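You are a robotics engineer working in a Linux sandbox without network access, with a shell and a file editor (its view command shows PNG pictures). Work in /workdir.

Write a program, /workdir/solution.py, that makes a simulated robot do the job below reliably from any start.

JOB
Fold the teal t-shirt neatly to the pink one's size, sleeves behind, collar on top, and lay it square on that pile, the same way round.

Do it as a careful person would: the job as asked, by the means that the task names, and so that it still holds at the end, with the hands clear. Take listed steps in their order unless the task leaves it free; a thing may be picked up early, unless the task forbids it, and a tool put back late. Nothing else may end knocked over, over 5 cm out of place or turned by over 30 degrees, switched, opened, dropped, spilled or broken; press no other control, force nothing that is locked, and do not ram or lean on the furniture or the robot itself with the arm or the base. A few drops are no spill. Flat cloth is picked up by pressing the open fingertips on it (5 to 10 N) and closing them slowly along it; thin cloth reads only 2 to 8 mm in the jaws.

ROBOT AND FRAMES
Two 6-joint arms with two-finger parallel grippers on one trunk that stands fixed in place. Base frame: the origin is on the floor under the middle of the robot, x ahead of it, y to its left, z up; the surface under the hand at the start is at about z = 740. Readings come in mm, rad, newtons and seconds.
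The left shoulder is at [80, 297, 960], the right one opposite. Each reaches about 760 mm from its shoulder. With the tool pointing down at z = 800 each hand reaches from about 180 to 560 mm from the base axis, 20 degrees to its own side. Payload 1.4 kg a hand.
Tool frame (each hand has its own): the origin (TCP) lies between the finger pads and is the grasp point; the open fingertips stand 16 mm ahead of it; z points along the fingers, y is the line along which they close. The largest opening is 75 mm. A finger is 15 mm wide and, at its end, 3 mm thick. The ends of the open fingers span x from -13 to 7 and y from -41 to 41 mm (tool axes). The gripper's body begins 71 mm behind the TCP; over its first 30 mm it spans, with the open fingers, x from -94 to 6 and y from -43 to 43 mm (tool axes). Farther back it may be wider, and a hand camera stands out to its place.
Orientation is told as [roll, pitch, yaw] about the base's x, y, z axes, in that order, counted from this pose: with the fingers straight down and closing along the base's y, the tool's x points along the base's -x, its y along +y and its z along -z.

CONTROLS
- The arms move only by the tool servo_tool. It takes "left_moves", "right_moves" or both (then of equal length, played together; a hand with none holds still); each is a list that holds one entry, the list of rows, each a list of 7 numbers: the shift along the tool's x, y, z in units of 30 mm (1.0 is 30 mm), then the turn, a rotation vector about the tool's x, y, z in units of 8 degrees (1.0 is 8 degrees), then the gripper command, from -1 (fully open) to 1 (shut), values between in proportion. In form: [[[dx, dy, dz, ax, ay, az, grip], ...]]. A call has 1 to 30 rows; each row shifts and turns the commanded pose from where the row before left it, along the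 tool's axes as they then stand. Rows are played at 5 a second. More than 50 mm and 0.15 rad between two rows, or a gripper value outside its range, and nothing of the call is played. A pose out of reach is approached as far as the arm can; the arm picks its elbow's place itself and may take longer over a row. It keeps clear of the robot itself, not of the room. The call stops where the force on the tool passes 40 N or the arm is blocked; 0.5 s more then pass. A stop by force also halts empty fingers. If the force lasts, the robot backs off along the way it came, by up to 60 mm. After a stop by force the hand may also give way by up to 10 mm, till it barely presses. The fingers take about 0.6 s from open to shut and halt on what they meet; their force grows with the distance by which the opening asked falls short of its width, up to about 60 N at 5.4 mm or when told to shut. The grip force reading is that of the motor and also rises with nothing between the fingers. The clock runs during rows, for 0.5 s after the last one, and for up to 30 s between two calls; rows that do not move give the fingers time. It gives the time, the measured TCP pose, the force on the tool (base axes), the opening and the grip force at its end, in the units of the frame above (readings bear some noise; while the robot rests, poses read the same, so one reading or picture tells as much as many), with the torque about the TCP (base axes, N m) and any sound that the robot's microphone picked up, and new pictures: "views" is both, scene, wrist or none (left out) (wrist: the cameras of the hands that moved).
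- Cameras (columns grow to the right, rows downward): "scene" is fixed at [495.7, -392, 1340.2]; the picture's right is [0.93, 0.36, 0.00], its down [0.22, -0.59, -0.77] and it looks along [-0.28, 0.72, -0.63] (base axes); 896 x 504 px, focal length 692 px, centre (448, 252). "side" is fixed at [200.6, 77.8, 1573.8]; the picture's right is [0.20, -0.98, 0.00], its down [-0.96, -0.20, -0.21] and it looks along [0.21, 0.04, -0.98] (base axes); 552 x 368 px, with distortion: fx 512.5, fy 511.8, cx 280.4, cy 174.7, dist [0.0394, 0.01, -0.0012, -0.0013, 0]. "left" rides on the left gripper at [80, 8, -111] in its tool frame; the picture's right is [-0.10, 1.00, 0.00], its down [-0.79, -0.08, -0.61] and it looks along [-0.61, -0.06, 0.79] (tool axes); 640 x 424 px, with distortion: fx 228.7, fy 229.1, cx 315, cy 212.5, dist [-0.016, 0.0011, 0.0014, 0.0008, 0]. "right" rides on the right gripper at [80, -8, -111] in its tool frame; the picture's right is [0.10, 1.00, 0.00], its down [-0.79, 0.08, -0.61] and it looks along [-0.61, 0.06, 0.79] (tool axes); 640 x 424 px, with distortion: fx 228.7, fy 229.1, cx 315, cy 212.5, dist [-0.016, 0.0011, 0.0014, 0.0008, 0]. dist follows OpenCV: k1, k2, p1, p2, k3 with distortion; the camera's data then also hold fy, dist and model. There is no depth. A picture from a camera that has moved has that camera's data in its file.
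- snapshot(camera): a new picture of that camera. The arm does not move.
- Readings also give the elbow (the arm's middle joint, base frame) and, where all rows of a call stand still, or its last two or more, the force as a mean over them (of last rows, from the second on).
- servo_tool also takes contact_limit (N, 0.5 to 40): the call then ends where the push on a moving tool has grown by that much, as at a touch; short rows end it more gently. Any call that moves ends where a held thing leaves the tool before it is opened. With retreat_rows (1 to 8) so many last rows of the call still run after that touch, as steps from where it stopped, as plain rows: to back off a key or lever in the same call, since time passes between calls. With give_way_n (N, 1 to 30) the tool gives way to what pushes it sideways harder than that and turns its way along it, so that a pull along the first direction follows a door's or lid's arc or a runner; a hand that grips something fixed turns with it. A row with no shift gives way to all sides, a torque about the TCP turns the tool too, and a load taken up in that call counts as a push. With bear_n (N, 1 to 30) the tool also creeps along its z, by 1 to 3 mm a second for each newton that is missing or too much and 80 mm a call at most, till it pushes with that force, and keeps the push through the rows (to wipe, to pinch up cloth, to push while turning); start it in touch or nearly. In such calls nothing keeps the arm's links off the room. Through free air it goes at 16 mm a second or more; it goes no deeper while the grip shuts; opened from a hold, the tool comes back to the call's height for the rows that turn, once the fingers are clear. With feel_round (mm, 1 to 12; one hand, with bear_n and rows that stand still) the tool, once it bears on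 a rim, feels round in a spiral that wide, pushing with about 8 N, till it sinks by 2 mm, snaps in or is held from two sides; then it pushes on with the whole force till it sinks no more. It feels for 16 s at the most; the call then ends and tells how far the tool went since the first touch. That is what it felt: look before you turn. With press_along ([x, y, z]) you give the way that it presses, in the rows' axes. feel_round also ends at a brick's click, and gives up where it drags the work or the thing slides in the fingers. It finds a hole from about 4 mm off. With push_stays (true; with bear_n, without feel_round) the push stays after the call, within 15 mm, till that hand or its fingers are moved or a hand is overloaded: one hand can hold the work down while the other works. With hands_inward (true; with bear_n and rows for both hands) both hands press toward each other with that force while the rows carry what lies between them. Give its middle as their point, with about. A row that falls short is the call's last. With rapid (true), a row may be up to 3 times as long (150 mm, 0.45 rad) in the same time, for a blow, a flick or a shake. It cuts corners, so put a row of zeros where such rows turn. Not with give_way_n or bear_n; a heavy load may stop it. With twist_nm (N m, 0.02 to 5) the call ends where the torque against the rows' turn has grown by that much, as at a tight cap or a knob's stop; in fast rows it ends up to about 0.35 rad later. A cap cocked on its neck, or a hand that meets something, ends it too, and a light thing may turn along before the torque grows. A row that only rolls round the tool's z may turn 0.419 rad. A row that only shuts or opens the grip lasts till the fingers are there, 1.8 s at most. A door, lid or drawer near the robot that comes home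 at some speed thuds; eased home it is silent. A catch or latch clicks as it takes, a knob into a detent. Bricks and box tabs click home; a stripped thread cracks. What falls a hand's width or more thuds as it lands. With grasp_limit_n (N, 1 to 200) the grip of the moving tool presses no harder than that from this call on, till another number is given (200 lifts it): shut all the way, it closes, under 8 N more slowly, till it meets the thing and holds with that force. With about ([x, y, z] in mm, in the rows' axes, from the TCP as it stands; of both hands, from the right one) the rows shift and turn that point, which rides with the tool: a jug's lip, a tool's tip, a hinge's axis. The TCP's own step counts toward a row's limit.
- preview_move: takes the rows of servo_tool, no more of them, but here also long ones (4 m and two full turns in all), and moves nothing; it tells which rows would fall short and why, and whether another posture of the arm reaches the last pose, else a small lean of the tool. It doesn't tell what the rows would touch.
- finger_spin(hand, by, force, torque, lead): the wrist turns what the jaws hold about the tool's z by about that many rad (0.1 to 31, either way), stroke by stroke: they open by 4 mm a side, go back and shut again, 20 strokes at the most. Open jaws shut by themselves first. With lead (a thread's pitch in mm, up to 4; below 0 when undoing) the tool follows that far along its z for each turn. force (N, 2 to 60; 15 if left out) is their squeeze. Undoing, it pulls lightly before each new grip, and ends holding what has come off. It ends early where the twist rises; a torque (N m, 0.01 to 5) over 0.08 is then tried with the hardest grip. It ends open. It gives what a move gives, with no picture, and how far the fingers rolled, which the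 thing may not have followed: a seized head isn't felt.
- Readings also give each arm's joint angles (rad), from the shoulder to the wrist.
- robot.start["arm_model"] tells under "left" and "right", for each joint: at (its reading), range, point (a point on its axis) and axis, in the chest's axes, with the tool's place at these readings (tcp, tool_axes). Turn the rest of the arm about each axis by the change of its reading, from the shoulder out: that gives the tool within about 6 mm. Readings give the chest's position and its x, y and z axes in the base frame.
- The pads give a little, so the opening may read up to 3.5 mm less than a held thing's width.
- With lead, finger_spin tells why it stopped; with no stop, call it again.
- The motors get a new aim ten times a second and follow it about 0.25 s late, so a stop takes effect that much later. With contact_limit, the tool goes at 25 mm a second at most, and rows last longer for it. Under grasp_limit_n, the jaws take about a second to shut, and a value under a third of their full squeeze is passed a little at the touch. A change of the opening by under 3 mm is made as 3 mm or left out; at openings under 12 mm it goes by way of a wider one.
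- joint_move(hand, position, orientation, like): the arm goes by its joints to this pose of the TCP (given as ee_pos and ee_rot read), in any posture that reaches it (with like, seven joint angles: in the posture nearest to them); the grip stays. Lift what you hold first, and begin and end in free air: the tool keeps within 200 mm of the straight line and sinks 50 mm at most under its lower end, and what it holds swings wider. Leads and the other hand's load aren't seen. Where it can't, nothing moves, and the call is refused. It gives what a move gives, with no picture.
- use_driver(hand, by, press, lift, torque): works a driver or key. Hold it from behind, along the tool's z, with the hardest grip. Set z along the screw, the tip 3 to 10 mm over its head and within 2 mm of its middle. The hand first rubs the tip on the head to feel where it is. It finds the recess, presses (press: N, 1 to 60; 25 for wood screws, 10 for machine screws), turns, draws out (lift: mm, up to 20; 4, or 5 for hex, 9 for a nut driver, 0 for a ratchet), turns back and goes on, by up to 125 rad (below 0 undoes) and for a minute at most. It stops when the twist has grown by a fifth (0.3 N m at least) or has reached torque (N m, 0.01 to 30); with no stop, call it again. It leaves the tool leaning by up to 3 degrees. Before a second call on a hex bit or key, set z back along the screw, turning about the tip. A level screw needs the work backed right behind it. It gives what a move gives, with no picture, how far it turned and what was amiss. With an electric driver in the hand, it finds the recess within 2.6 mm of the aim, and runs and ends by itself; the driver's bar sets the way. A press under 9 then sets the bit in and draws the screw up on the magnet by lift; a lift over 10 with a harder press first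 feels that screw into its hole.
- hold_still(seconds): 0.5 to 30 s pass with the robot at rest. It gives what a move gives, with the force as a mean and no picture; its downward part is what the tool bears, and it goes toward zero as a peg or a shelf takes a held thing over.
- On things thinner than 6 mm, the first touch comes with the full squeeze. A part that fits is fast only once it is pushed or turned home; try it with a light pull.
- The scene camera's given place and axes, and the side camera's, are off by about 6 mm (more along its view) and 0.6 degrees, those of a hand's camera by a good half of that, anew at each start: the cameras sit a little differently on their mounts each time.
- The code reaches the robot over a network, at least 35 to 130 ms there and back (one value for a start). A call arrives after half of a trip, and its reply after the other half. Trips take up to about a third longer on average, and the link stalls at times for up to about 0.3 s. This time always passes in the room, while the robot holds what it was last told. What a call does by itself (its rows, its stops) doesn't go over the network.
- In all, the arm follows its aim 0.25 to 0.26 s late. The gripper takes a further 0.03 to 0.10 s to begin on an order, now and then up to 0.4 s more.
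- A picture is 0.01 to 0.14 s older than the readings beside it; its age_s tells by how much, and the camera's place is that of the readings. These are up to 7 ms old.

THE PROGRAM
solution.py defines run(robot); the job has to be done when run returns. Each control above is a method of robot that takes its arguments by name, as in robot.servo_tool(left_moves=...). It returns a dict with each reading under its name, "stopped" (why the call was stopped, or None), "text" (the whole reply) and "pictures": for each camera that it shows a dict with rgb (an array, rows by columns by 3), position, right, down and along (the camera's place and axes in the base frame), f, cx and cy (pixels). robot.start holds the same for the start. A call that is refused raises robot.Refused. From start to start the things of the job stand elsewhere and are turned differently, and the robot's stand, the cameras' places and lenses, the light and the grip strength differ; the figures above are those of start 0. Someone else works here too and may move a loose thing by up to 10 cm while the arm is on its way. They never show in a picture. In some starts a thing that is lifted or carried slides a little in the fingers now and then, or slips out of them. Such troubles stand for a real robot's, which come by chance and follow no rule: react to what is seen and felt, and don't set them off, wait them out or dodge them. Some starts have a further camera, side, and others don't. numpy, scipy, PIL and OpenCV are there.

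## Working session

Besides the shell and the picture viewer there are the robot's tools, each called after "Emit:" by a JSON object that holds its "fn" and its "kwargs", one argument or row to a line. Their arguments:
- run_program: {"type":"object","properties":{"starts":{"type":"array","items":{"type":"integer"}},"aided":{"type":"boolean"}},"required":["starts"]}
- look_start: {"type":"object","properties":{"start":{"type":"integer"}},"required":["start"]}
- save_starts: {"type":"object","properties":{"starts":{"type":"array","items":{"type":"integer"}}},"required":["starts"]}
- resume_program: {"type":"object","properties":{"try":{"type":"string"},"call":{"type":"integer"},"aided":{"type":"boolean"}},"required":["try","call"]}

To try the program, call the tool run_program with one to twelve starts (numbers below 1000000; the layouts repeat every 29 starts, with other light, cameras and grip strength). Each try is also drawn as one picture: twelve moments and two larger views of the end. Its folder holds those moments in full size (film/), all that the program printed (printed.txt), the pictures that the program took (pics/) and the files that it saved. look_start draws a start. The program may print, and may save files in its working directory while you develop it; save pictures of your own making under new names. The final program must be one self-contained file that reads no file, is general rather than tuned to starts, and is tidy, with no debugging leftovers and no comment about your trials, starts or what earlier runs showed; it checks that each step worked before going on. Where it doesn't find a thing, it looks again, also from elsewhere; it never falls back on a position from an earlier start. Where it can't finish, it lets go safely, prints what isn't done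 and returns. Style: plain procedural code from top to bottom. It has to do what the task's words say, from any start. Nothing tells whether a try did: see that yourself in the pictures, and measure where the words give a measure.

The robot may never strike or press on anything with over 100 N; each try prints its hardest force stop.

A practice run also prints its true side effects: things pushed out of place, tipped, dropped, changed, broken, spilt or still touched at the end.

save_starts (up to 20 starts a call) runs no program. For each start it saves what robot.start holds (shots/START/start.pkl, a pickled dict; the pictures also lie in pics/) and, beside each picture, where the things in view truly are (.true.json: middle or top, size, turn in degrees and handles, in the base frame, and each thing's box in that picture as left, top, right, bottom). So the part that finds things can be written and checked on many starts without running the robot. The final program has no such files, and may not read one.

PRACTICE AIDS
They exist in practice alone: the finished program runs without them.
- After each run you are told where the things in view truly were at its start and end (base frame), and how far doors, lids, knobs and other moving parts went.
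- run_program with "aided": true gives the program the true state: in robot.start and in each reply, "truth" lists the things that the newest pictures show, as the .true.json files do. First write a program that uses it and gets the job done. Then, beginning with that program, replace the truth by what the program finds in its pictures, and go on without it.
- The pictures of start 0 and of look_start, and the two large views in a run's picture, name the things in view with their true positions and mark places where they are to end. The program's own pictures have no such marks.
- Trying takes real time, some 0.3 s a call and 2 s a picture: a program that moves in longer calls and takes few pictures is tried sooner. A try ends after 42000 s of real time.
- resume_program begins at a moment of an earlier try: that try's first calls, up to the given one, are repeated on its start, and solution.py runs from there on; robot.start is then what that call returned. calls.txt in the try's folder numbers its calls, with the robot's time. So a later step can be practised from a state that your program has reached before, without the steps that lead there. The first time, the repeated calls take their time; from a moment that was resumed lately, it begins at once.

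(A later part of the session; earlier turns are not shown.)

View /tmp/a.png

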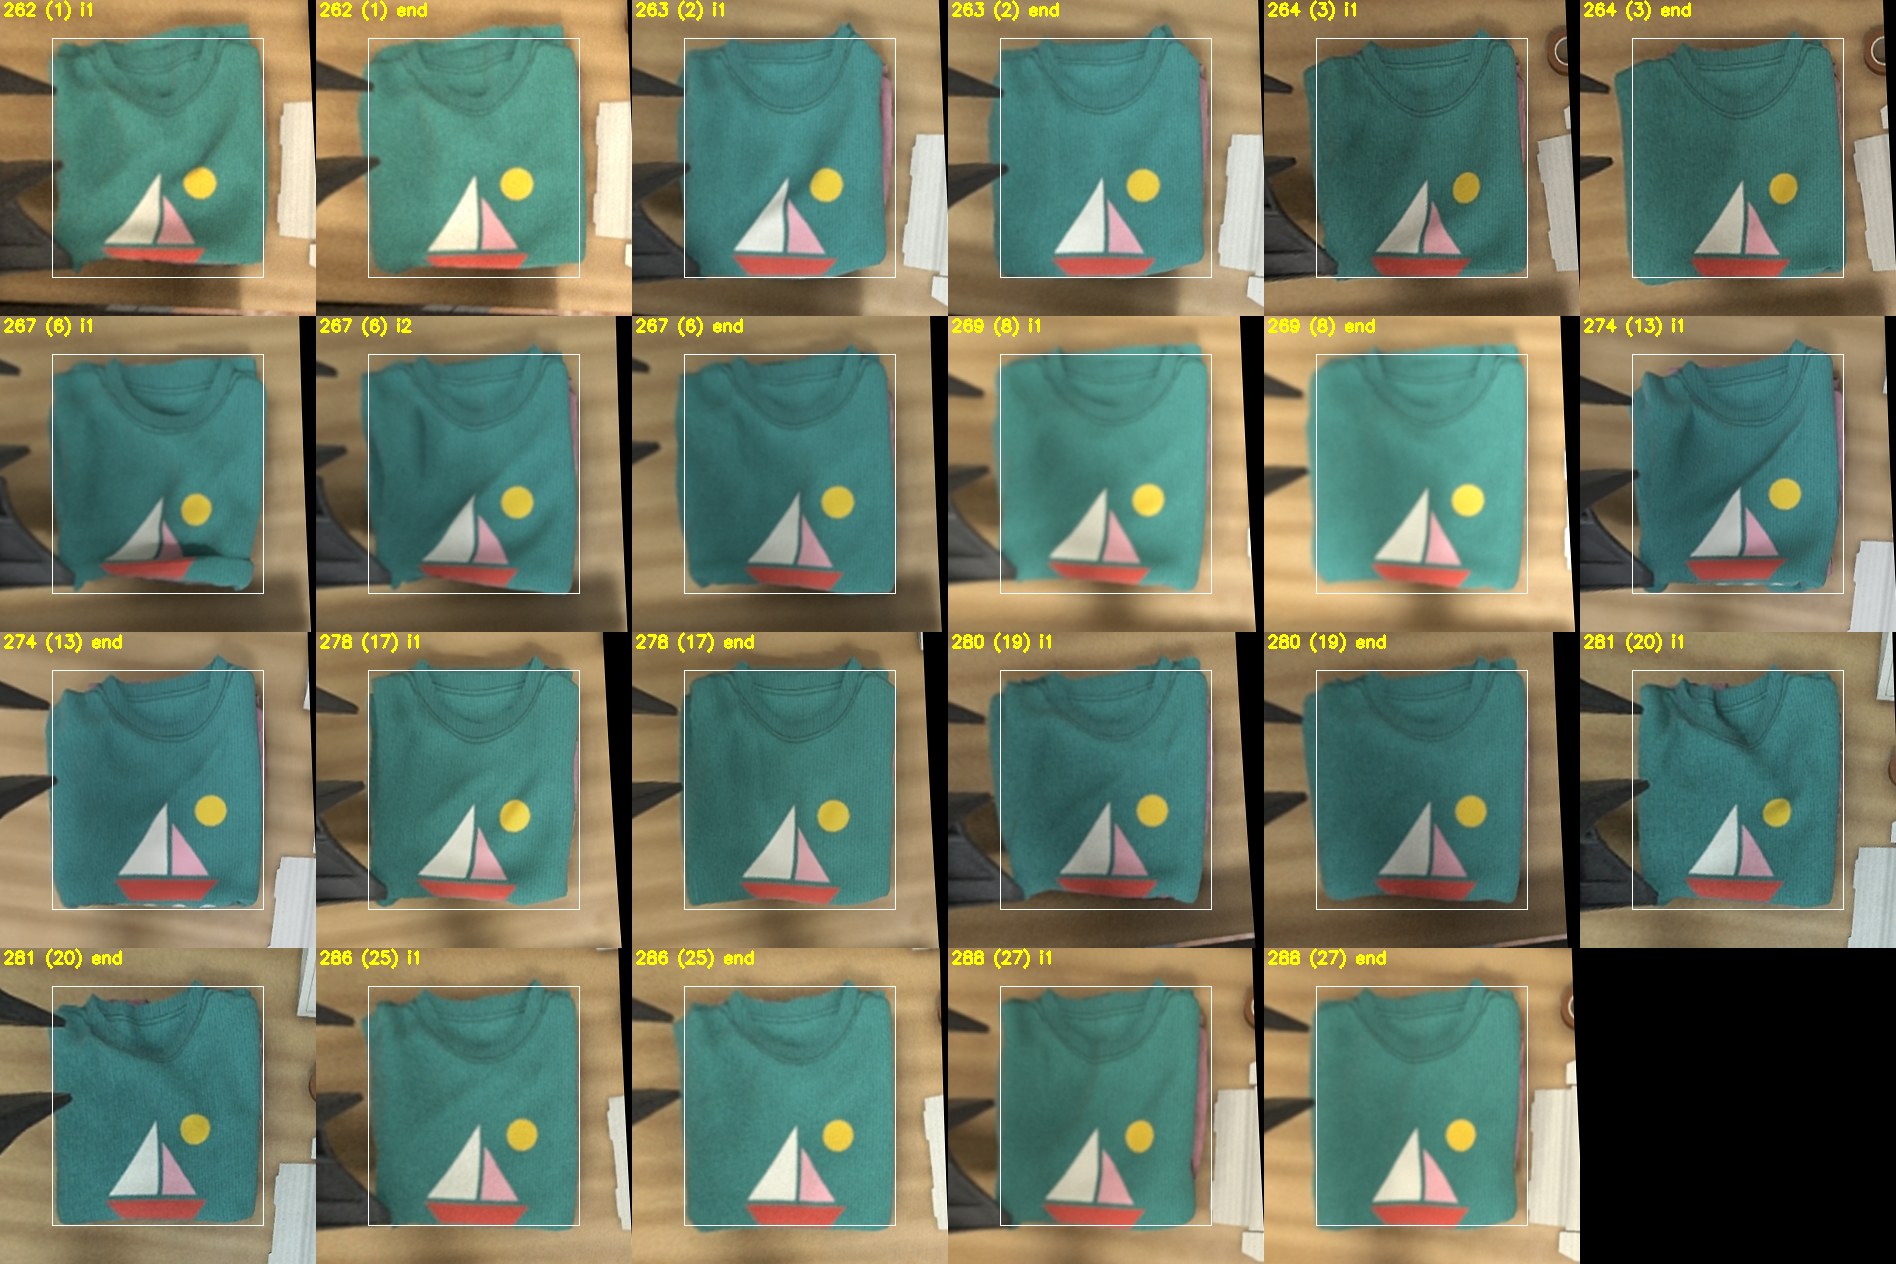

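```bash
cd /workdir; ls runs/043_start283 runs/043_start283/pics | head -80; cat runs/043_start283/log.txt | cut -c1-220 | head -60; wc -l src/*.py
```

```text
runs/043_start283:
calls.txt
film
film.png
log.txt
pics
printed.txt
solution.py
view_001_scene.pkl
view_003_left.pkl
view_004_right.pkl
view_007_left.pkl
view_009_left.pkl
view_011_left.pkl
view_013_left.pkl
view_015_left.pkl
view_017_left.pkl
view_020_right.pkl
view_022_right.pkl
view_024_right.pkl
view_026_right.pkl
view_028_right.pkl
view_030_scene.pkl
view_032_left.pkl
view_033_right.pkl
view_036_left.pkl
view_038_left.pkl
view_040_left.pkl
view_042_left.pkl
view_044_left.pkl
view_046_left.pkl
view_049_right.pkl
view_051_right.pkl
view_053_right.pkl
view_055_right.pkl
view_057_right.pkl
view_059_scene.pkl
view_061_left.pkl
view_062_right.pkl
view_065_left.pkl
view_067_left.pkl
view_069_left.pkl
view_071_left.pkl
view_073_left.pkl
view_075_left.pkl
view_078_right.pkl
view_080_right.pkl
view_082_right.pkl
view_084_right.pkl
view_086_right.pkl

runs/043_start283/pics:
000_left.json
000_left.png
000_right.json
000_right.png
000_scene.json
000_scene.png
000_side.json
000_side.png
001_scene.json
001_scene.png
003_left.json
003_left.png
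004_right.json
004_right.png
008_left.json
008_left.png
010_left.json
010_left.png
013_left.json
013_left.png
015_left.json
015_left.png
018_left.json
018_left.png
020_left.json
020_left.png
024_right.json
024_right.png
VAR {}
  2 calibrate/find_shirt/overview t=1.6 l [ 305.7  149.5 1000. ] [ -1.  -1. -12.] F [-1.  2. -1.] w 22.5 0.0  wall 4
  2 calibrate/find_shirt/overview t=1.6 r [281.6 -97.9 998.1] [ 4. -1.  8.] F [ 2.  2. -0.] w 22.5 0.1  wall 4
  = search_shirt (array([231. , 152.7,  -8.3]), array([1.7, 0.9, 7.5]), np.float64(1.0)) 
  = search_shirt (array([280.2, 272.8, -40. ]), array([0., 0., 0.]), 0.0) 
    match calibrate frame [222.8 160.8  -5.2] moved [-8.2  8.   3.1] lean [-0.1 -0.1 -7.3] met 0.89 936
  5 calibrate                  t=4.8 r [ 259.6 -422.2 1000. ] [ 0. -0.  0.] F [-2.  1. -2.] w 22.5 0.0  wall 12
  6 calibrate/learn_errors     t=5.8 l [304.3 149.4 999.8] [ -0.  -1. -12.] F [-3.  3. -2.] w 22.5 0.0  wall 14
  8 calibrate/learn_errors     t=8.9 l [365.4 110.3 945.7] [-1. 13. 55.] F [ 5. -2.  1.] w 22.5 0.0  wall 19
 10 calibrate/learn_errors     t=12.0 l [336.  -10.2 969.7] [-75. -13.  71.] F [0. 0. 0.] w 22.5 0.1  wall 23
 12 calibrate/learn_errors     t=14.4 l [277.8 171.2 939.3] [-65.  -2.  21.] F [-2. -2. -1.] w 22.5 0.1  wall 28
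 14 calibrate/learn_errors     t=19.6 l [ 401.   284.7 1040. ] [ 76. -22. -82.] F [ 1. -2. -1.] w 22.5 0.0  wall 36
 16 calibrate/learn_errors     t=22.9 l [456.6 284.8 935.9] [  1.   3. -93.] F [-3. -0. -2.] w 22.5 0.1  wall 42
 18 calibrate/learn_errors     t=27.1 l [ 260.5  335.3 1000. ] [ 1. -2. -3.] F [ 0. -1.  1.] w 22.5 0.0  wall 49
 19 calibrate/learn_errors     t=29.5 r [ 278.9 -101.7  998.5] [ 4. -1.  8.] F [-3. -2. -2.] w 22.5 0.0  wall 52
 21 calibrate/learn_errors     t=31.6 r [ 336.6 -131.   925.9] [  8.  14. -10.] F [0. 0. 2.] w 22.5 0.0  wall 55
 23 calibrate/learn_errors     t=34.9 r [311.8 126.7 988.2] [ 73. -15. -60.] F [-2. -3. -2.] w 22.5 0.0  wall 59
 25 calibrate/learn_errors     t=39.8 r [262.3 -22.8 944.6] [-70. -14.  68.] F [0. 0. 1.] w 22.5 0.1  wall 68
 27 calibrate/learn_errors     t=42.9 r [286.8 -45.8 910.6] [-4. 10. 78.] F [-4. -4. -1.] w 22.5 0.1  wall 73
 29 calibrate/learn_errors     t=47.3 r [ 261.1 -418.9 1001.3] [-1.  0. -0.] F [ 0.  1. -0.] w 22.5 0.0  wall 81
 31 calibrate/find_shirt/overview t=49.9 l [ 305.1  149.7 1000.7] [ -1.  -3. -15.] F [-2.  2. -2.] w 22.5 0.0  wall 85
 31 calibrate/find_shirt/overview t=49.9 r [ 280.8 -102.5 1002.1] [ 4. -1.  8.] F [ 1. -1.  0.] w 22.5 0.1  wall 85
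  = search_shirt (array([228.4, 149.2,  -5.5]), array([ 0.2, -0.7,  0.9]), np.float64(1.0)) 
  = search_shirt (array([280.2, 272.8, -40. ]), array([0., 0., 0.]), 0.0) 
    match calibrate frame [223.  160.5  -5.1] moved [-5.4 11.3  0.4] lean [-0.1 -0.1 -7.7] met 1.00 1006
 34 calibrate                  t=53.1 r [ 257.  -417.6  999.1] [0. 0. 0.] F [-0. -0. -2.] w 22.5 0.0  wall 91
 35 calibrate/learn_errors     t=54.1 l [305.8 150.4 999.4] [ -1.  -1. -12.] F [-1.  1. -2.] w 22.5 0.0  wall 93
 37 calibrate/learn_errors     t=57.1 l [366.  111.1 944.7] [-1. 13. 56.] F [-2.  0. -0.] w 22.5 0.0  wall 98
 39 calibrate/learn_errors     t=60.5 l [335.6 -13.1 971. ] [-75. -13.  70.] F [ 1. -2.  1.] w 22.5 0.1  wall 104
 41 calibrate/learn_errors     t=62.8 l [279.  171.  937.5] [-65.  -2.  21.] F [-2. -4. -0.] w 22.5 0.0  wall 109
 43 calibrate/learn_errors     t=68.0 l [ 400.2  285.  1040.2] [ 75. -22. -82.] F [ 3. -1.  2.] w 22.5 0.1  wall 116
 45 calibrate/learn_errors     t=71.3 l [457.6 285.1 936.1] [  2.   3. -93.] F [-3.  0. -1.] w 22.5 0.1  wall 122
 47 calibrate/learn_errors     t=75.5 l [ 261.6  334.7 1000.9] [ 1. -2. -3.] F [ 2. -1.  2.] w 22.5 0.0  wall 130
 48 calibrate/learn_errors     t=78.0 r [ 279.5 -101.8  999.7] [ 4. -1.  8.] F [-2. -3. -2.] w 22.5 0.0  wall 134
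 50 calibrate/learn_errors     t=79.7 r [ 337.5 -133.3  925.4] [  8.  15. -10.] F [ 0. -1.  0.] w 22.5 0.0  wall 137
 52 calibrate/learn_errors     t=83.0 r [311.3 130.4 987.6] [ 73. -15. -60.] F [ 1. -3.  1.] w 22.5 0.0  wall 142
 54 calibrate/learn_errors     t=87.9 r [264.4 -24.4 943.9] [-70. -14.  69.] F [ 2. -3.  1.] w 22.5 0.0  wall 149
 56 calibrate/learn_errors     t=91.0 r [287.1 -45.5 910.9] [-4. 10. 78.] F [-2. -1.  0.] w 22.5 0.1  wall 155
 58 calibrate/learn_errors     t=95.5 r [ 260.6 -421.   999.9] [-0.  0.  0.] F [-2.  2. -2.] w 22.5 0.0  wall 163
 60 calibrate/find_shirt/overview t=98.1 l [ 306.2  149.8 1001. ] [ -1.  -3. -14.] F [-1.  2. -1.] w 22.5 0.0  wall 168
 60 calibrate/find_shirt/overview t=98.1 r [ 279.5  -99.6 1000.9] [ 4. -1.  8.] F [-3. -2. -3.] w 22.5 0.0  wall 168
  = search_shirt (array([227.1, 151.3,  -5.5]), array([ 0.2, -0.8,  1. ]), np.float64(1.0)) 
  = search_shirt (array([280.2, 272.8, -40. ]), array([0., 0., 0.]), 0.0) 
    match calibrate frame [223.1 160.5  -5.1] moved [-4.   9.2  0.4] lean [-0.1 -0.1 -7.6] met 1.00 1005
 63 calibrate                  t=101.4 r [ 259.1 -418.8 1001.7] [-0.  0. -0.] F [0. 0. 0.] w 22.5 0.0  wall 174
 64 calibrate/learn_errors     t=102.3 l [304.3 150.1 999.7] [ -1.  -1. -12.] F [-1.  0. -1.] w 22.5 0.1  wall 176
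 66 calibrate/learn_errors     t=105.3 l [368.1 112.3 944.6] [-1. 13. 56.] F [ 3. -1. -0.] w 22.5 0.1  wall 180
 68 calibrate/learn_errors     t=108.7 l [333.7 -11.3 970.9] [-75. -13.  70.] F [1. 0. 2.] w 22.5 0.0  wall 187
 70 calibrate/learn_errors     t=111.1 l [277.8 170.8 936.1] [-65.  -2.  21.] F [-3. -4. -1.] w 22.5 0.0  wall 192
 72 calibrate/learn_errors     t=116.2 l [ 402.7  285.4 1041.4] [ 76. -23. -81.] F [ 0. -2. -0.] w 22.5 0.1  wall 201
 74 calibrate/learn_errors     t=119.8 l [457.  284.8 935.9] [  2.   4. -93.] F [-3.  1. -0.] w 22.5 0.0  wall 206
 76 calibrate/learn_errors     t=124.0 l [ 262.9  337.9 1000.1] [ 0. -1. -3.] F [1. 0. 1.] w 22.5 0.1  wall 213
 77 calibrate/learn_errors     t=126.5 r [ 282.  -102.6 1000.1] [ 4. -1.  8.] F [-1. -2. -1.] w 22.5 0.1  wall 217
 79 calibrate/learn_errors     t=128.2 r [ 334.9 -132.8  925.9] [  9.  15. -10.] F [-0.  1.  1.] w 22.5 0.0  wall 221
 81 calibrate/learn_errors     t=131.4 r [313.5 129.7 986.4] [ 73. -15. -60.] F [-0. -3.  1.] w 22.5 0.0  wall 227
 83 calibrate/learn_errors     t=136.3 r [263.7 -24.5 942. ] [-70. -14.  69.] F [-1.  3. -0.] w 22.5 0.1  wall 235
 85 calibrate/learn_errors     t=139.4 r [284.7 -45.2 909.8] [-4. 10. 78.] F [-1.  0.  0.] w 22.5 0.1  wall 241
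 87 calibrate/learn_errors     t=143.9 r [ 261.1 -418.   999.9] [-0.  1.  0.] F [-2.  2. -2.] w 22.5 0.1  wall 249
 88 draw_back                  t=145.7 l [ 305.3  148.  1000.9] [ -1.  -3. -14.] F [-3.  2. -2.] w 22.5 0.1  wall 252
 89 draw_back                  t=148.1 r [ 282.3 -103.1 1002.1] [ 4. -1.  8.] F [-3. -3. -3.] w 22.5 0.0  wall 256
   63 src/a_head.py
  146 src/b_kin.py
   93 src/c_move.py
  221 src/d_see.py
  402 src/e_job.py
  925 total
```

```bash
cd /workdir; cat src/a_head.py src/b_kin.py src/c_move.py
```

```text
"""Folds the teal t-shirt and lays it on the pile of folded shirts.

Both hands lift the shirt by its middle and lay it down again with its lower half behind. They then lift
it by its left fold line, so that the left side and sleeve drop behind, and lay it on the pile to and fro,
which puts the right side and sleeve behind too. Every grasp is aimed by the camera of the hand that does it.

Lengths are in mm and angles in degrees. A frame on the table is (x, y, heading); on a shirt, u runs toward
the collar and v to the left. A hand's aim is (x, y, z, yaw, tilt, roll) of its fingertips.
"""
import cv2
import numpy as np
from scipy.optimize import least_squares
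from scipy.spatial import cKDTree
from scipy.spatial.transform import Rotation as Rot, Slerp

LEFT, RIGHT = HANDS = ('left', 'right')
SIDE = {LEFT: 1.0, RIGHT: -1.0}
MOUNT = {hand: np.array([60, 300 * SIDE[hand], 960]) for hand in HANDS}
LINKS = np.array([20, 264, 252.3, 74])   # from the mount to the shoulder, the elbow, the wrist's first and its second joint
UP = np.array([0, 0, 1.0])
DOWN = np.diag([-1.0, 1.0, -1.0])       # tool axes with the fingers straight down
TIP = 16.0                              # fingertips ahead of the TCP
WRIST = np.array([-44, 0, -166 - TIP])  # from the fingertips, in the tool's axes
CAMERA = np.array([80, 0, -111 - TIP])  # likewise
STAND = (182, 865)                      # x of the front and z of the top of the robot's stand
TABLE = 740.0
CLOTH = TABLE + 2                       # top of the flat shirt
PILE_RIM = TABLE + 31                   # middle of the top shirt's rounded edge
PILE_TOP = TABLE + 41
PACKET = PILE_TOP + 15                  # rim of the folded shirt on the pile
TABLE_TOP = np.array([50, 950, -700, 600])   # the range of x and y in which things are looked for
TEAL = np.array([-0.57, -0.02])         # the shirt's tints in white light

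HALF_SHIRT = [(0, 182), (292, 183), (293, 189), (281, 218), (286, 226), (377, 281), (386, 277), (447, 177),
              (466, 133), (485, 80), (500, 57), (491, 42), (487, 28), (484, 0)]
SHIRT = np.array(HALF_SHIRT + [(u, -v) for u, v in HALF_SHIRT[-2::-1]], float)

LENGTH = 484                            # from the hem to the back of the collar
CHEST = np.array([272, 400, -80, 80])   # the range of u and v that holds the print

OVERVIEW = {LEFT: np.array([305.0, 150, 1000, -12, 0, 0]), RIGHT: np.array([280.0, -100, 1000, 8, -5, 0])}
ASIDE = {LEFT: np.array([260.0, 335, 1000, 0, 0, 0]), RIGHT: np.array([260.0, -420, 1000, 0, 0, 0])}
SURVEY = {LEFT: [(367, 110, 946, 59, -13, -1), (333, -10, 968, 36, 37, 70), (280, 170, 940, 29, -7, 64),
                 (400, 285, 1040, -27, 56, -62), (458, 285, 936, -91, -5, 1)],
          RIGHT: [(337, -134, 923, -12, -15, -8), (310, 130, 989, -18, 44, -68), (263, -27, 943, 36, 35, 67), (287, -44, 910, 79, -10, 3)]}
ERROR_SIZES = np.array([2, 1, 1.5, 2.5, 1.5, 2.5, 15, 10, 4, 4, 3, 6])   # of six joints, the arm's place and its camera's
VIEW_NOISE = np.array([0.5, 0.5, 0.5, 2.3, 2.3, 2.3])                    # of a camera's turn and place as one picture tells them

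PINCH = 42                              # opening from which the cloth is pinched up
MIDDLE = 257                            # from the hem to the crease that halves the shirt
ASKEW = {LEFT: -5, RIGHT: 0}            # how much farther from the hem each hand pinches, for a crease that comes out square
WIDE = 155                              # from the shirt's middle line to each hand on that crease
TAUT = 3                                # each hand draws the crease out by this much
BULGE = 4                               # a side fold bulges out over its fold line by this much
CORNER = 8                              # the left hand pinches the crease this far outside the left fold line
SHOULDER = 27                           # the right hand's pinch lies this far short of the neck
SLACK = 5                               # cloth to spare between those two pinches while it hangs
AHEAD = 5                               # the shirt is trailed this far ahead, since it creeps toward the robot
DRAW = 32                               # after a pleat it is drawn ahead by this much as it touches down, lest its crease curl under
TRAIL = 250                             # the hands' height over the pile while they trail the shirt to the right
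SWING = 87                              # how far to the right of the pile's middle they trail it
LEAD = 12                               # and how much farther the right hand goes
LANDINGS = 4                            # how often the shirt is laid on the pile at the most


# ---------------------------------------------------------------- arm geometry

def heading(degrees):
    return np.array([np.cos(np.radians(degrees)), np.sin(np.radians(degrees))])


def aim_at(spot, z, yaw, tilt=0, roll=0):
    return np.array([*spot, z, yaw, tilt, roll], float)


def tool_axes(yaw, tilt, roll):
    """Tool turned by yaw about the vertical, its fingers pointing ahead by tilt and to the right by roll."""
    return Rot.from_euler('ZXY', [yaw, -roll, -tilt], degrees=True).as_matrix() @ DOWN


def outward(hand, point):
    """The level direction from the hand's shoulder to the point."""
    way = np.r_[point[:2] - MOUNT[hand][:2], 0]
    return way / np.linalg.norm(way)


def arm_angles(hand, tip, axes):
    """For each of these tool axes with the fingertips at tip: the arm's angles from the shoulder out, and its stretch."""
    x, z = axes[:, :, 0], axes[:, :, 2]
    wrist = tip + axes @ WRIST - MOUNT[hand]
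    turn = np.arctan2(wrist[:, 1], wrist[:, 0])
    out = np.c_[np.cos(turn), np.sin(turn), 0 * turn]
    sideways = np.arcsin(np.clip(np.cross(out, z)[:, 2], -1, 1))
    pitch = np.arctan2((z * out).sum(1), z[:, 2]) % (2 * np.pi)
    ahead = (wrist * out).sum(1) - LINKS[0] - LINKS[3] * np.sin(pitch)
    up = wrist[:, 2] - LINKS[3] * np.cos(pitch)
    stretch = (ahead ** 2 + up ** 2 - LINKS[1] ** 2 - LINKS[2] ** 2) / (2 * LINKS[1] * LINKS[2])
    bend = np.arccos(np.clip(stretch, -1, 1))
    shoulder = np.arctan2(ahead, up) - np.arctan2(LINKS[2] * np.sin(bend), LINKS[1] + LINKS[2] * np.cos(bend))
    front = np.cos(pitch)[:, None] * out - np.sin(pitch)[:, None] * UP
    roll = np.arctan2((np.cross(front, x) * z).sum(1), (front * x).sum(1))
    return np.array([turn, shoulder, bend, pitch - shoulder - bend, sideways, roll, stretch])


def effects(hand, tip, axes):
    """How each error of an arm turns (rows 0 to 2) and shifts (rows 3 to 5) its hand's camera about the fingertips.

    The errors are those of its six joints, of the place of the whole arm, and of the camera's place on the gripper.
    """
    turn, *bends = arm_angles(hand, tip, axes[None])[:4, 0]
    out, across = np.array([[np.cos(turn), np.sin(turn), 0], [-np.sin(turn), np.cos(turn), 0]])
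    links = [np.sin(slope) * out + np.cos(slope) * UP for slope in (np.pi / 2, *np.cumsum(bends))]
    points = MOUNT[hand] + np.cumsum([0 * UP, *(LINKS[:, None] * links), 0 * UP], axis=0)
    pins = np.array([UP, across, across, across, np.cross(across, links[3]), axes[:, 2]])
    return np.block([[pins.T, np.zeros((3, 6))], [np.radians(np.cross(pins, tip - points)).T, np.eye(3), axes]])


def misreading(rig, hand, tip, axes):
    """The shift and the turn that take a pose of the fingertips as it is read to the true one."""
    twist = effects(hand, tip, axes)[:, :9] @ rig['errors'][hand][:9]
    return twist[3:], Rot.from_rotvec(twist[:3], degrees=True).as_matrix()


def room(hand, tip, axes):
    """How far (about in rad) each of these tool axes, with the fingertips at tip, is from the arm's limits."""
    _, _, bend, nod, sideways, roll, stretch = arm_angles(hand, tip, axes)
    joints = [3 * (0.97 - stretch), 2.76 - bend, 1.5 - abs(nod - 0.24), 1.45 - abs(sideways), 2.0 - abs(roll)]
    bulk = np.array([[80, 0, -127], [-75, 20, -101], [-75, -20, -101], [-10, 25, -101], [-10, -25, -101]])
    points = tip + np.einsum('nij,kj->nki', axes, bulk)
    stand = np.maximum(points[..., 0] - STAND[0], points[..., 2] - STAND[1]) - [8, 31, 31, 23, 23]
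    return np.min(joints + [stand.min(1) / 100], axis=0)


def posture(hand, tip, wanted, before):
    """Tool axes within reach that are nearest to those wanted: leaned along the arm and turned as little as may be."""
    if room(hand, tip, wanted[None])[0] > 0.03:
        return wanted
    lean, sway, turn = (a.ravel() for a in np.meshgrid(np.arange(-20, 96, 3.0), np.arange(-24, 25, 6.0), np.arange(-48, 49, 8.0)))
    x, y, _ = outward(hand, tip)
    axes = (Rot.from_rotvec(np.outer(lean, [y, -x, 0]) + np.outer(sway, [x, y, 0]), degrees=True)
            * Rot.from_rotvec(np.outer(turn, [0, 0, 1]), degrees=True)).as_matrix() @ wanted
    jump = np.degrees(np.arccos(np.clip((np.einsum('nij,ij->n', axes, before) - 1) / 2, -1, 1)))
    cost = lean ** 2 + 2 * sway ** 2 + 2 * turn ** 2 + jump ** 2 + 1e6 * np.maximum(0.03 - room(hand, tip, axes), 0)
    return axes[cost.argmin()]


def as_read(rig, hand, aim):
    """The fingertips' place and the tool's axes as they will be read when the hand is truly at aim."""
    tip, axes = np.array(aim[:3], float), tool_axes(*aim[3:])
    shift, turn = misreading(rig, hand, tip, axes)
    return tip - shift, turn.T @ axes


def least_tilt(rig, hand, spot, yaw):
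    """The smallest tilt with which the hand reaches this spot of the table at ease."""
    for tilt in range(46):
        tip, axes = as_read(rig, hand, aim_at(spot, TABLE, yaw, tilt))
        if room(hand, tip, axes[None])[0] > 0.06:
            break
    return tilt


def read_pose(rig, hand):
    """Where the fingertips are read to be, and the tool's axes."""
    axes = Rot.from_euler('xyz', rig['now'][hand + '_ee_rot']).as_matrix() @ DOWN
    return np.array(rig['now'][hand + '_ee_pos']) + TIP * axes[:, 2], axes


def fingertips(rig, hand):
    tip, axes = read_pose(rig, hand)
    return tip + misreading(rig, hand, tip, axes)[0]


def grip_value(opening):
    return float(np.clip(1 - opening / 37.5, -1, 1))


def plan(rig, keys, speed):
    """Poses, row by row, through keys, each of which maps the hands that move to their aims; and each key's row."""
    hands = list(keys[0])
    tips = {h: [read_pose(rig, h)[0]] for h in hands}
    axes = {h: [read_pose(rig, h)[1]] for h in hands}
    last = {h: np.r_[fingertips(rig, h), rig['aim'][h][3:]] for h in hands}
    marks = []
    for key in keys:
        change = {h: np.array(key[h], float) - last[h] for h in hands}
        steps = int(max(np.abs(change[h] * [1, 1, 1, 2, 2, 2]).max() for h in hands) / 35) + 1
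        for h in hands:
            for share in np.arange(1, steps + 1) / steps:
                tip, wanted = as_read(rig, h, last[h] + share * change[h])
                tips[h].append(tip)
                axes[h].append(posture(h, tip, wanted, axes[h][-1]))
            last[h] = np.array(key[h], float)
        marks.append(len(tips[hands[0]]) - 1)
    turns = {h: Rot.from_matrix(axes[h]) for h in hands}
    effort = np.max([np.linalg.norm(np.diff(tips[h], axis=0), axis=1) / (speed / 5) for h in hands]
                    + [(turns[h][:-1].inv() * turns[h][1:]).magnitude() / 0.13 for h in hands], axis=0)
    clock = np.r_[0, np.cumsum(effort + 1e-6)]
    pace = np.r_[0, 0.5, np.ones(int(clock[-1])), 0.5]
    times = np.minimum(np.cumsum(pace) / pace.sum(), 1) * clock[-1]
    path = {h: (np.array([np.interp(times, clock, c) for c in np.transpose(tips[h])]).T,
                Slerp(clock, turns[h])(times).as_matrix()) for h in hands}
    return path, np.searchsorted(times, clock[marks] - 1e-6)


def rows_along(tips, axes, opening):
    shifts = np.einsum('nij,ni->nj', axes[:-1], np.diff(tips - TIP * axes[:, :, 2], axis=0)) / 30
    turns = Rot.from_matrix(axes[:-1].transpose(0, 2, 1) @ axes[1:]).as_rotvec(degrees=True) / 8
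    return np.c_[shifts, turns, np.full(len(shifts), grip_value(opening))].tolist()


# ---------------------------------------------------------------- moving

class Trouble(Exception):
    """A step of the job did not work."""


class Slip(Trouble):
    """The shirt has slipped out of a hand."""


def play(rig, rows, **options):
    try:
        rig['now'] = rig['robot'].servo_tool(**{hand + '_moves': [rows[hand]] for hand in rows}, **options)
    except rig['robot'].Refused as refusal:
        rig['now'] = dict(rig['robot'].hold_still(seconds=0.5), stopped='refused: %s' % refusal)


def holds(rig, hand):
    return rig['opening'][hand] == 0 and 1.2 < rig['now'][hand + '_grip_width'] < 12


def glide(rig, keys, speed=220, watch=True):
    """Moves the hands through keys, and makes sure that those which hold the shirt keep it."""
    holding = [hand for hand in HANDS if holds(rig, hand) and (watch or hand not in keys[0])]
    for _ in range(3):
        path, marks = plan(rig, keys, speed)
        for first in range(0, marks[-1], 30):
            part = slice(first, first + 31)
            play(rig, {h: rows_along(tips[part], axes[part], rig['opening'][h]) for h, (tips, axes) in path.items()})
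            lost = [hand for hand in holding if not holds(rig, hand)]
            if rig['now']['stopped'] or lost:
                break
        row = first + np.argmin(sum(np.linalg.norm(path[h][0][part] - read_pose(rig, h)[0], axis=1) for h in path))
        reached = min(np.searchsorted(marks, row), len(keys) - 1)
        rig['aim'].update({h: np.array(keys[reached if rig['now']['stopped'] or lost else -1][h], float) for h in path})
        if lost:
            raise Slip('the shirt slipped out of the %s hand' % lost[0])
        if not rig['now']['stopped']:
            return
        if not any(word in rig['now']['stopped'] for word in ('left the tool', 'refused')):
            break
        keys = keys[reached:]
    raise Trouble('an arm was stopped: ' + rig['now']['stopped'])


def shift(rig, hands, steps, watch=True):
    """Moves the hands by steps, each counted from where they are now."""
    tips = {h: fingertips(rig, h) for h in hands}
    glide(rig, [{h: (*(tips[h] + step), *rig['aim'][h][3:]) for h in hands} for step in steps], 125, watch)


def skid(rig, hand):
    """The way, in the tool's axes, by which the soft arm lets the fingertips skid under the pinching force."""
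    tip, axes = read_pose(rig, hand)
    out = outward(hand, tip)
    return (5 + 36 * (axes[:, 2] @ out)) * out @ axes


def bear(rig, hand, openings, against_skid):
    """Presses the fingertips straight down while the fingers go through the openings."""
    step = -against_skid * skid(rig, hand) / 30 / len(openings)
    rows = [[*(step + [0.01 * (-1) ** i, 0, 0]).tolist(), 0, 0, 0, grip_value(opening)] for i, opening in enumerate(openings)]
    play(rig, {hand: rows}, bear_n=6, press_along=(-read_pose(rig, hand)[1][2]).tolist())


def set_fingers(rig, hands, opening):
    rig['opening'].update({h: opening for h in hands})
    play(rig, {h: [[0, 0, 0, 0, 0, 0, grip_value(opening)]] * 2 for h in hands})


def let_go(rig, hands, away=(0, 0)):
    """Opens the fingers just enough and draws them off the cloth, a little toward away and then up."""
    set_fingers(rig, hands, 22)
    rig['picked'] = {h: aim for h, aim in rig['picked'].items() if h not in hands}
    shift(rig, hands, [(*away, 12), (*away, 70)])


def put_back(rig):
    """Lays what the hands still hold down where it was picked up, and lets go."""
    picked = rig['picked']
    if any(holds(rig, h) for h in picked):
        tips = {h: fingertips(rig, h) for h in picked}
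        halfway = {h: aim_at((tips[h] + picked[h][:3])[:2] / 2, tips[h][2], *rig['aim'][h][3:]) for h in picked}
        glide(rig, [halfway, picked], 100, watch=False)
    let_go(rig, HANDS)


def draw_back(rig):
    """Takes both hands up and away; first the one that reaches farther across."""
    for hand in sorted(HANDS, key=lambda h: SIDE[h] * fingertips(rig, h)[1]):
        glide(rig, [{hand: OVERVIEW[hand]}])
```

```bash
cd /workdir; cat src/d_see.py
```

```text
# ---------------------------------------------------------------- seeing

def place(frame, points):
    """Points given in a frame on the table, in the base frame."""
    cos, sin = heading(frame[2])
    return np.asarray(points, float)[..., :2] @ [[cos, sin], [-sin, cos]] + frame[:2]


def moved(frame, u, v, turn=0):
    """The frame that lies at (u, v) in this one."""
    return np.r_[place(frame, (u, v)), frame[2] + turn]


def within(frame, points):
    """Points given in the base frame, in a frame on the table."""
    cos, sin = heading(frame[2])
    return (np.asarray(points, float)[..., :2] - frame[:2]) @ [[cos, -sin], [sin, cos]]


def along_outline(corners, z):
    """Points 1 mm apart round a polygon, at the height z."""
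    ring = np.vstack([corners, corners[:1]])
    way = np.r_[0, np.cumsum(np.linalg.norm(np.diff(ring, axis=0), axis=1))]
    at = np.arange(0, way[-1])
    return np.c_[np.interp(at, way, ring[:, 0]), np.interp(at, way, ring[:, 1]), np.full(len(at), z)]


OUTLINE = along_outline(SHIRT, CLOTH)
CREASE = np.array([(0, v, CLOTH + 2) for v in range(-150, 151)])
COLLAR = OUTLINE[OUTLINE[:, 0] > LENGTH - 9] + [-LENGTH, 0, 4]


def tints(rgb):
    """Red and blue against green, as logarithms, so that shade does not change them."""
    shade = np.log(cv2.GaussianBlur(rgb.astype(np.float32), (0, 0), 1.0) + 6)
    return shade[..., [0, 2]] - shade[..., [1]]


def colour_cast(picture):
    """How far a camera's colours are off, as the teal shirt shows it."""
    tint = tints(picture['rgb']).reshape(-1, 2)
    teal = tint[tint[:, 0] < -0.38]
    return np.median(teal, axis=0) - TEAL if len(teal) > 2000 else np.zeros(2)


def to_pixels(view, points):
    seen = (points - view['position']) @ view['axes'].T
    return seen[:, :2] / np.maximum(seen[:, 2:], 1.0) * np.diag(view['lens'])[:2] + view['lens'][:2, 2]


def to_level(view, pixels, z):
    rays = np.c_[pixels, np.ones(len(pixels))] @ np.linalg.inv(view['lens']).T @ view['axes']
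    return view['position'] + rays * (z - view['position'][2]) / np.minimum(rays[:, 2:], -1e-3)


def read_picture(picture, cast):
    """A picture without its lens distortion, sorted into colours."""
    lens = np.array([[picture['f'], 0, picture['cx']], [0, picture.get('fy', picture['f']), picture['cy']], [0, 0, 1]])
    rgb = cv2.undistort(picture['rgb'], lens, np.array(picture.get('dist', np.zeros(5)), float))
    red, blue = np.moveaxis(tints(rgb) - cast, -1, 0)
    sure = (red < -0.38) & (abs(blue) < 0.15)
    teal = (red < -0.2) & grown(sure, 3)
    position = np.array(picture['position'], float)
    return dict(lens=lens, position=position, pivot=position, free=np.ones_like(teal), teal=teal, shade=np.log(cv2.GaussianBlur(rgb[..., 1], (0, 0), 1.0) + 6.0),
                axes=np.array([picture['right'], picture['down'], picture['along']], float),
                wood=(red > 0.04) & (red < 0.42) & (blue < -0.16),
                pink=(red + blue > 0.12) & (blue > -0.1) & (red < 0.6) & (rgb[..., 0] > 70))


def gripper_mask(view, tip, axes, opening):
    """The part of a hand camera's picture that its gripper may hide."""
    ends = [(x, y * (opening / 2 + 7), 4) for x in (-17, 11) for y in (-1, 1)]
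    body = [(x, y * 54, z) for x in (-96, 10) for y in (-1, 1) for z in (-75, -117)]
    hull = cv2.convexHull(to_pixels(view, tip + np.array(ends + body) @ axes.T).astype(np.int32))
    return cv2.fillConvexPoly(np.zeros(view['teal'].shape, np.uint8), hull, 1) > 0


def grown(mask, pixels):
    return cv2.dilate(mask.astype(np.uint8), np.ones((2 * pixels + 1, 2 * pixels + 1))) > 0


def displaced(view, turn, shift):
    """The view with its camera turned about the pivot and shifted."""
    pivot = view['pivot'] + shift
    return dict(view, axes=view['axes'] @ turn.T, pivot=pivot, position=pivot + turn @ (view['position'] - view['pivot']))


def leaned(view, lean):
    """The view with its camera turned about the x and y axes by lean[:2], and raised by lean[2]."""
    return displaced(view, Rot.from_rotvec([*lean[:2], 0], degrees=True).as_matrix(), [0, 0, lean[2]])


def rim_of(inside, outside):
    """Pixels on the rim of the patches of inside where outside borders them, and the rim's normals there."""
    soft = cv2.GaussianBlur(inside.astype(np.float32), (0, 0), 1.5)
    rims = cv2.findContours((soft > 0.5).astype(np.uint8), cv2.RETR_LIST, cv2.CHAIN_APPROX_NONE)[0]
    pixels = np.vstack([np.zeros((0, 2), int)] + [rim[:, 0] for rim in rims if len(rim) > 30])
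    pixels = pixels[np.pad(grown(outside, 4)[3:-3, 3:-3], 3)[pixels[:, 1], pixels[:, 0]]]
    slope = np.dstack(np.gradient(soft)[::-1])[pixels[:, 1], pixels[:, 0]]
    normals = -slope / (np.linalg.norm(slope, axis=1, keepdims=True) + 1e-6)
    return pixels + 0.5 * normals, normals


def from_above(view, picture, z, step, frame=(0, 0, 0), box=TABLE_TOP):
    """A box of the frame on the level z, as seen from above: cell (i, j) lies at step * (i, j) from the box's corner."""
    cells = np.moveaxis(np.mgrid[box[0]:box[1]:step, box[2]:box[3]:step], 0, -1)
    points = np.c_[place(frame, cells).reshape(-1, 2), np.full(cells.size // 2, z)]
    pixels = to_pixels(view, points).reshape(cells.shape).astype(np.float32)
    return cv2.remap(picture.astype(np.float32), pixels, None, cv2.INTER_LINEAR)


def largest_patch(top):
    """Points 2 mm apart that fill the hull of the largest patch in a picture of the table top from above."""
    top = cv2.morphologyEx((top > 0.5).astype(np.uint8), cv2.MORPH_OPEN, np.ones((3, 3)))
    rims = cv2.findContours(top, cv2.RETR_EXTERNAL, cv2.CHAIN_APPROX_SIMPLE)[0]
    patch = np.zeros_like(top)
    if rims:
        cv2.fillPoly(patch, [cv2.convexHull(max(rims, key=cv2.contourArea))], 1)
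    return 2.0 * np.argwhere(patch) + TABLE_TOP[::2]


def pink_patch(view):
    return largest_patch(from_above(view, view['pink'], PILE_RIM, 2))


def measure(patch, near):
    """The frame in the middle of a four-sided patch, headed about along near; its length, and its widths along it."""
    edge = cv2.minAreaRect(patch.astype(np.float32))[2]
    frame = np.r_[patch.mean(0), near + (edge - near + 45) % 90 - 45]
    for _ in range(3):
        u, v = within(frame, patch).T
        bands = np.linspace(u.min() + 45, u.max() - 45, 9)
        sides = np.array([(v[abs(u - band) < 3].min(), v[abs(u - band) < 3].max()) for band in bands])
        slope, offset = np.polyfit(bands, sides.mean(1), 1)
        frame = np.r_[place(frame, [(u.min() + u.max()) / 2, offset]), frame[2] + np.degrees(slope)]
    return frame, np.ptp(u), np.ptp(sides, axis=1)


def flat_rim(view):
    return rim_of(view['teal'], view['wood'])


def pile_rim(view):
    return rim_of(view['pink'], ~grown(view['teal'] | ~view['free'], 9))


def model_of(view, rim, frame, z):
    """A rim as points in the frame, to find the same thing again from elsewhere."""
    points = within(frame, to_level(view, rim[0], z))
    return np.c_[points, np.full(len(points), z)]


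def match(view, rim, model, frame, doubt=1.0):
    """Lays the model's points on the rim. The camera may lean a little, the more the greater the doubt about it.

    Returns the model's frame, the lean, and the share of the model in view that has met the rim.
    """
    pixels, normals = rim
    if len(pixels) < 60:
        return np.array(frame), np.zeros(3), 0.0

    def drawn(guess, points):
        return to_pixels(leaned(view, guess[3:]), np.c_[place(guess, points), points[:, 2]])

    def misses(guess, points, weight):
        return np.r_[weight * ((drawn(guess, points) - pixels) * normals).sum(1), (guess - start) / leeway]

    guess = start = np.r_[frame, 0, 0, 0].astype(float)
    leeway = np.r_[10, 10, 3, doubt * np.array([0.05, 0.05, 0.3])]
    for reach in (25, 25, 18, 12, 8, 8, 5, 3, 2, 2):
        gaps, nearest = cKDTree(drawn(guess, model)).query(pixels)
        guess = least_squares(misses, guess, args=(model[nearest], 1 / (1 + (gaps / reach) ** 2)), max_nfev=4).x
    spots = drawn(guess, model)
    inside = spots[(spots > 0).all(1) & (spots < np.array(view['free'].shape[::-1]) - 1).all(1)]
    inside = inside[view['free'][inside[:, 1].astype(int), inside[:, 0].astype(int)]]
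    return guess[:3], guess[3:], (cKDTree(pixels).query(inside)[0] < 3).sum() / max(len(inside), 150)


def search_shirt(view, doubt):
    """The best match of the flat shirt's outline anywhere in view."""
    top = from_above(view, view['teal'] * 1.0 - view['wood'], CLOTH, 5)
    rim, fits = flat_rim(view), []
    for angle in range(-40, 41, 10):
        frame = np.r_[-300 * heading(angle), angle]
        shape = cv2.fillPoly(np.zeros((141, 141), np.uint8), [(place(frame, SHIRT)[:, ::-1] / 5 + 70).round().astype(np.int32)], 1)
        score = cv2.filter2D(top, -1, (2.0 * shape - grown(shape, 8)).astype(np.float32), borderType=cv2.BORDER_CONSTANT)
        frame[:2] += 5.0 * np.array(np.unravel_index(score.argmax(), score.shape)) + TABLE_TOP[::2]
        fits.append(match(view, rim, OUTLINE, frame, doubt))
    return max(fits, key=lambda fit: fit[2])


def chest_of(view, frame, z, margin=0):
    """What is not teal on the chest of a shirt that lies in this frame, seen from above."""
    return from_above(view, view['free'] & ~view['teal'], z, 2, frame, CHEST + margin * np.array([-1, 1, -1, 1]))


def search_print(rig, view, frame, z):
    """The shirt's frame, as the print on its chest tells it, looked for about the given one; and how alike the print is."""
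    known, middle, fits = np.sort(rig['chests'], axis=0)[-2], CHEST[:2].mean(), []
    for angle in frame[2] + np.arange(-20, 21):
        turned = np.r_[place(frame, (middle, 0)) - middle * heading(angle), angle]
        score = cv2.matchTemplate(chest_of(view, turned, z, 130), known, cv2.TM_CCOEFF_NORMED)
        fits.append((np.r_[place(turned, 2 * np.array(np.unravel_index(score.argmax(), score.shape)) - 130), angle], score.max()))
    return max(fits, key=lambda fit: fit[1])


def furrow(view, frame):
    """How dark a line of shade runs across the near right quarter of the folded shirt, as a pleat there casts it."""
    teal, shade = (from_above(view, view[layer], PACKET, 1, frame, (-145, 0, -120, -30)) for layer in ('teal', 'shade'))
    cloth = (cv2.morphologyEx(teal, cv2.MORPH_CLOSE, np.ones((9, 1))) > 0.99).astype(np.uint8)
    shade = cv2.blur(np.minimum(shade, np.percentile(shade, 80)) * cloth, (9, 1))
    dips = cv2.morphologyEx(shade, cv2.MORPH_BLACKHAT, np.ones((15, 1))) * cv2.erode(cloth, np.ones((17, 7)))
    return np.percentile(dips[20:125, 10:80].max(0), 82)


def stirred(before, after):
    """Whether the shirt has moved between two pictures of a fixed camera."""
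    changed = before['teal'] & after['wood'] | before['wood'] & after['teal']
    return (~grown(~changed, 4)).sum() > 150
```

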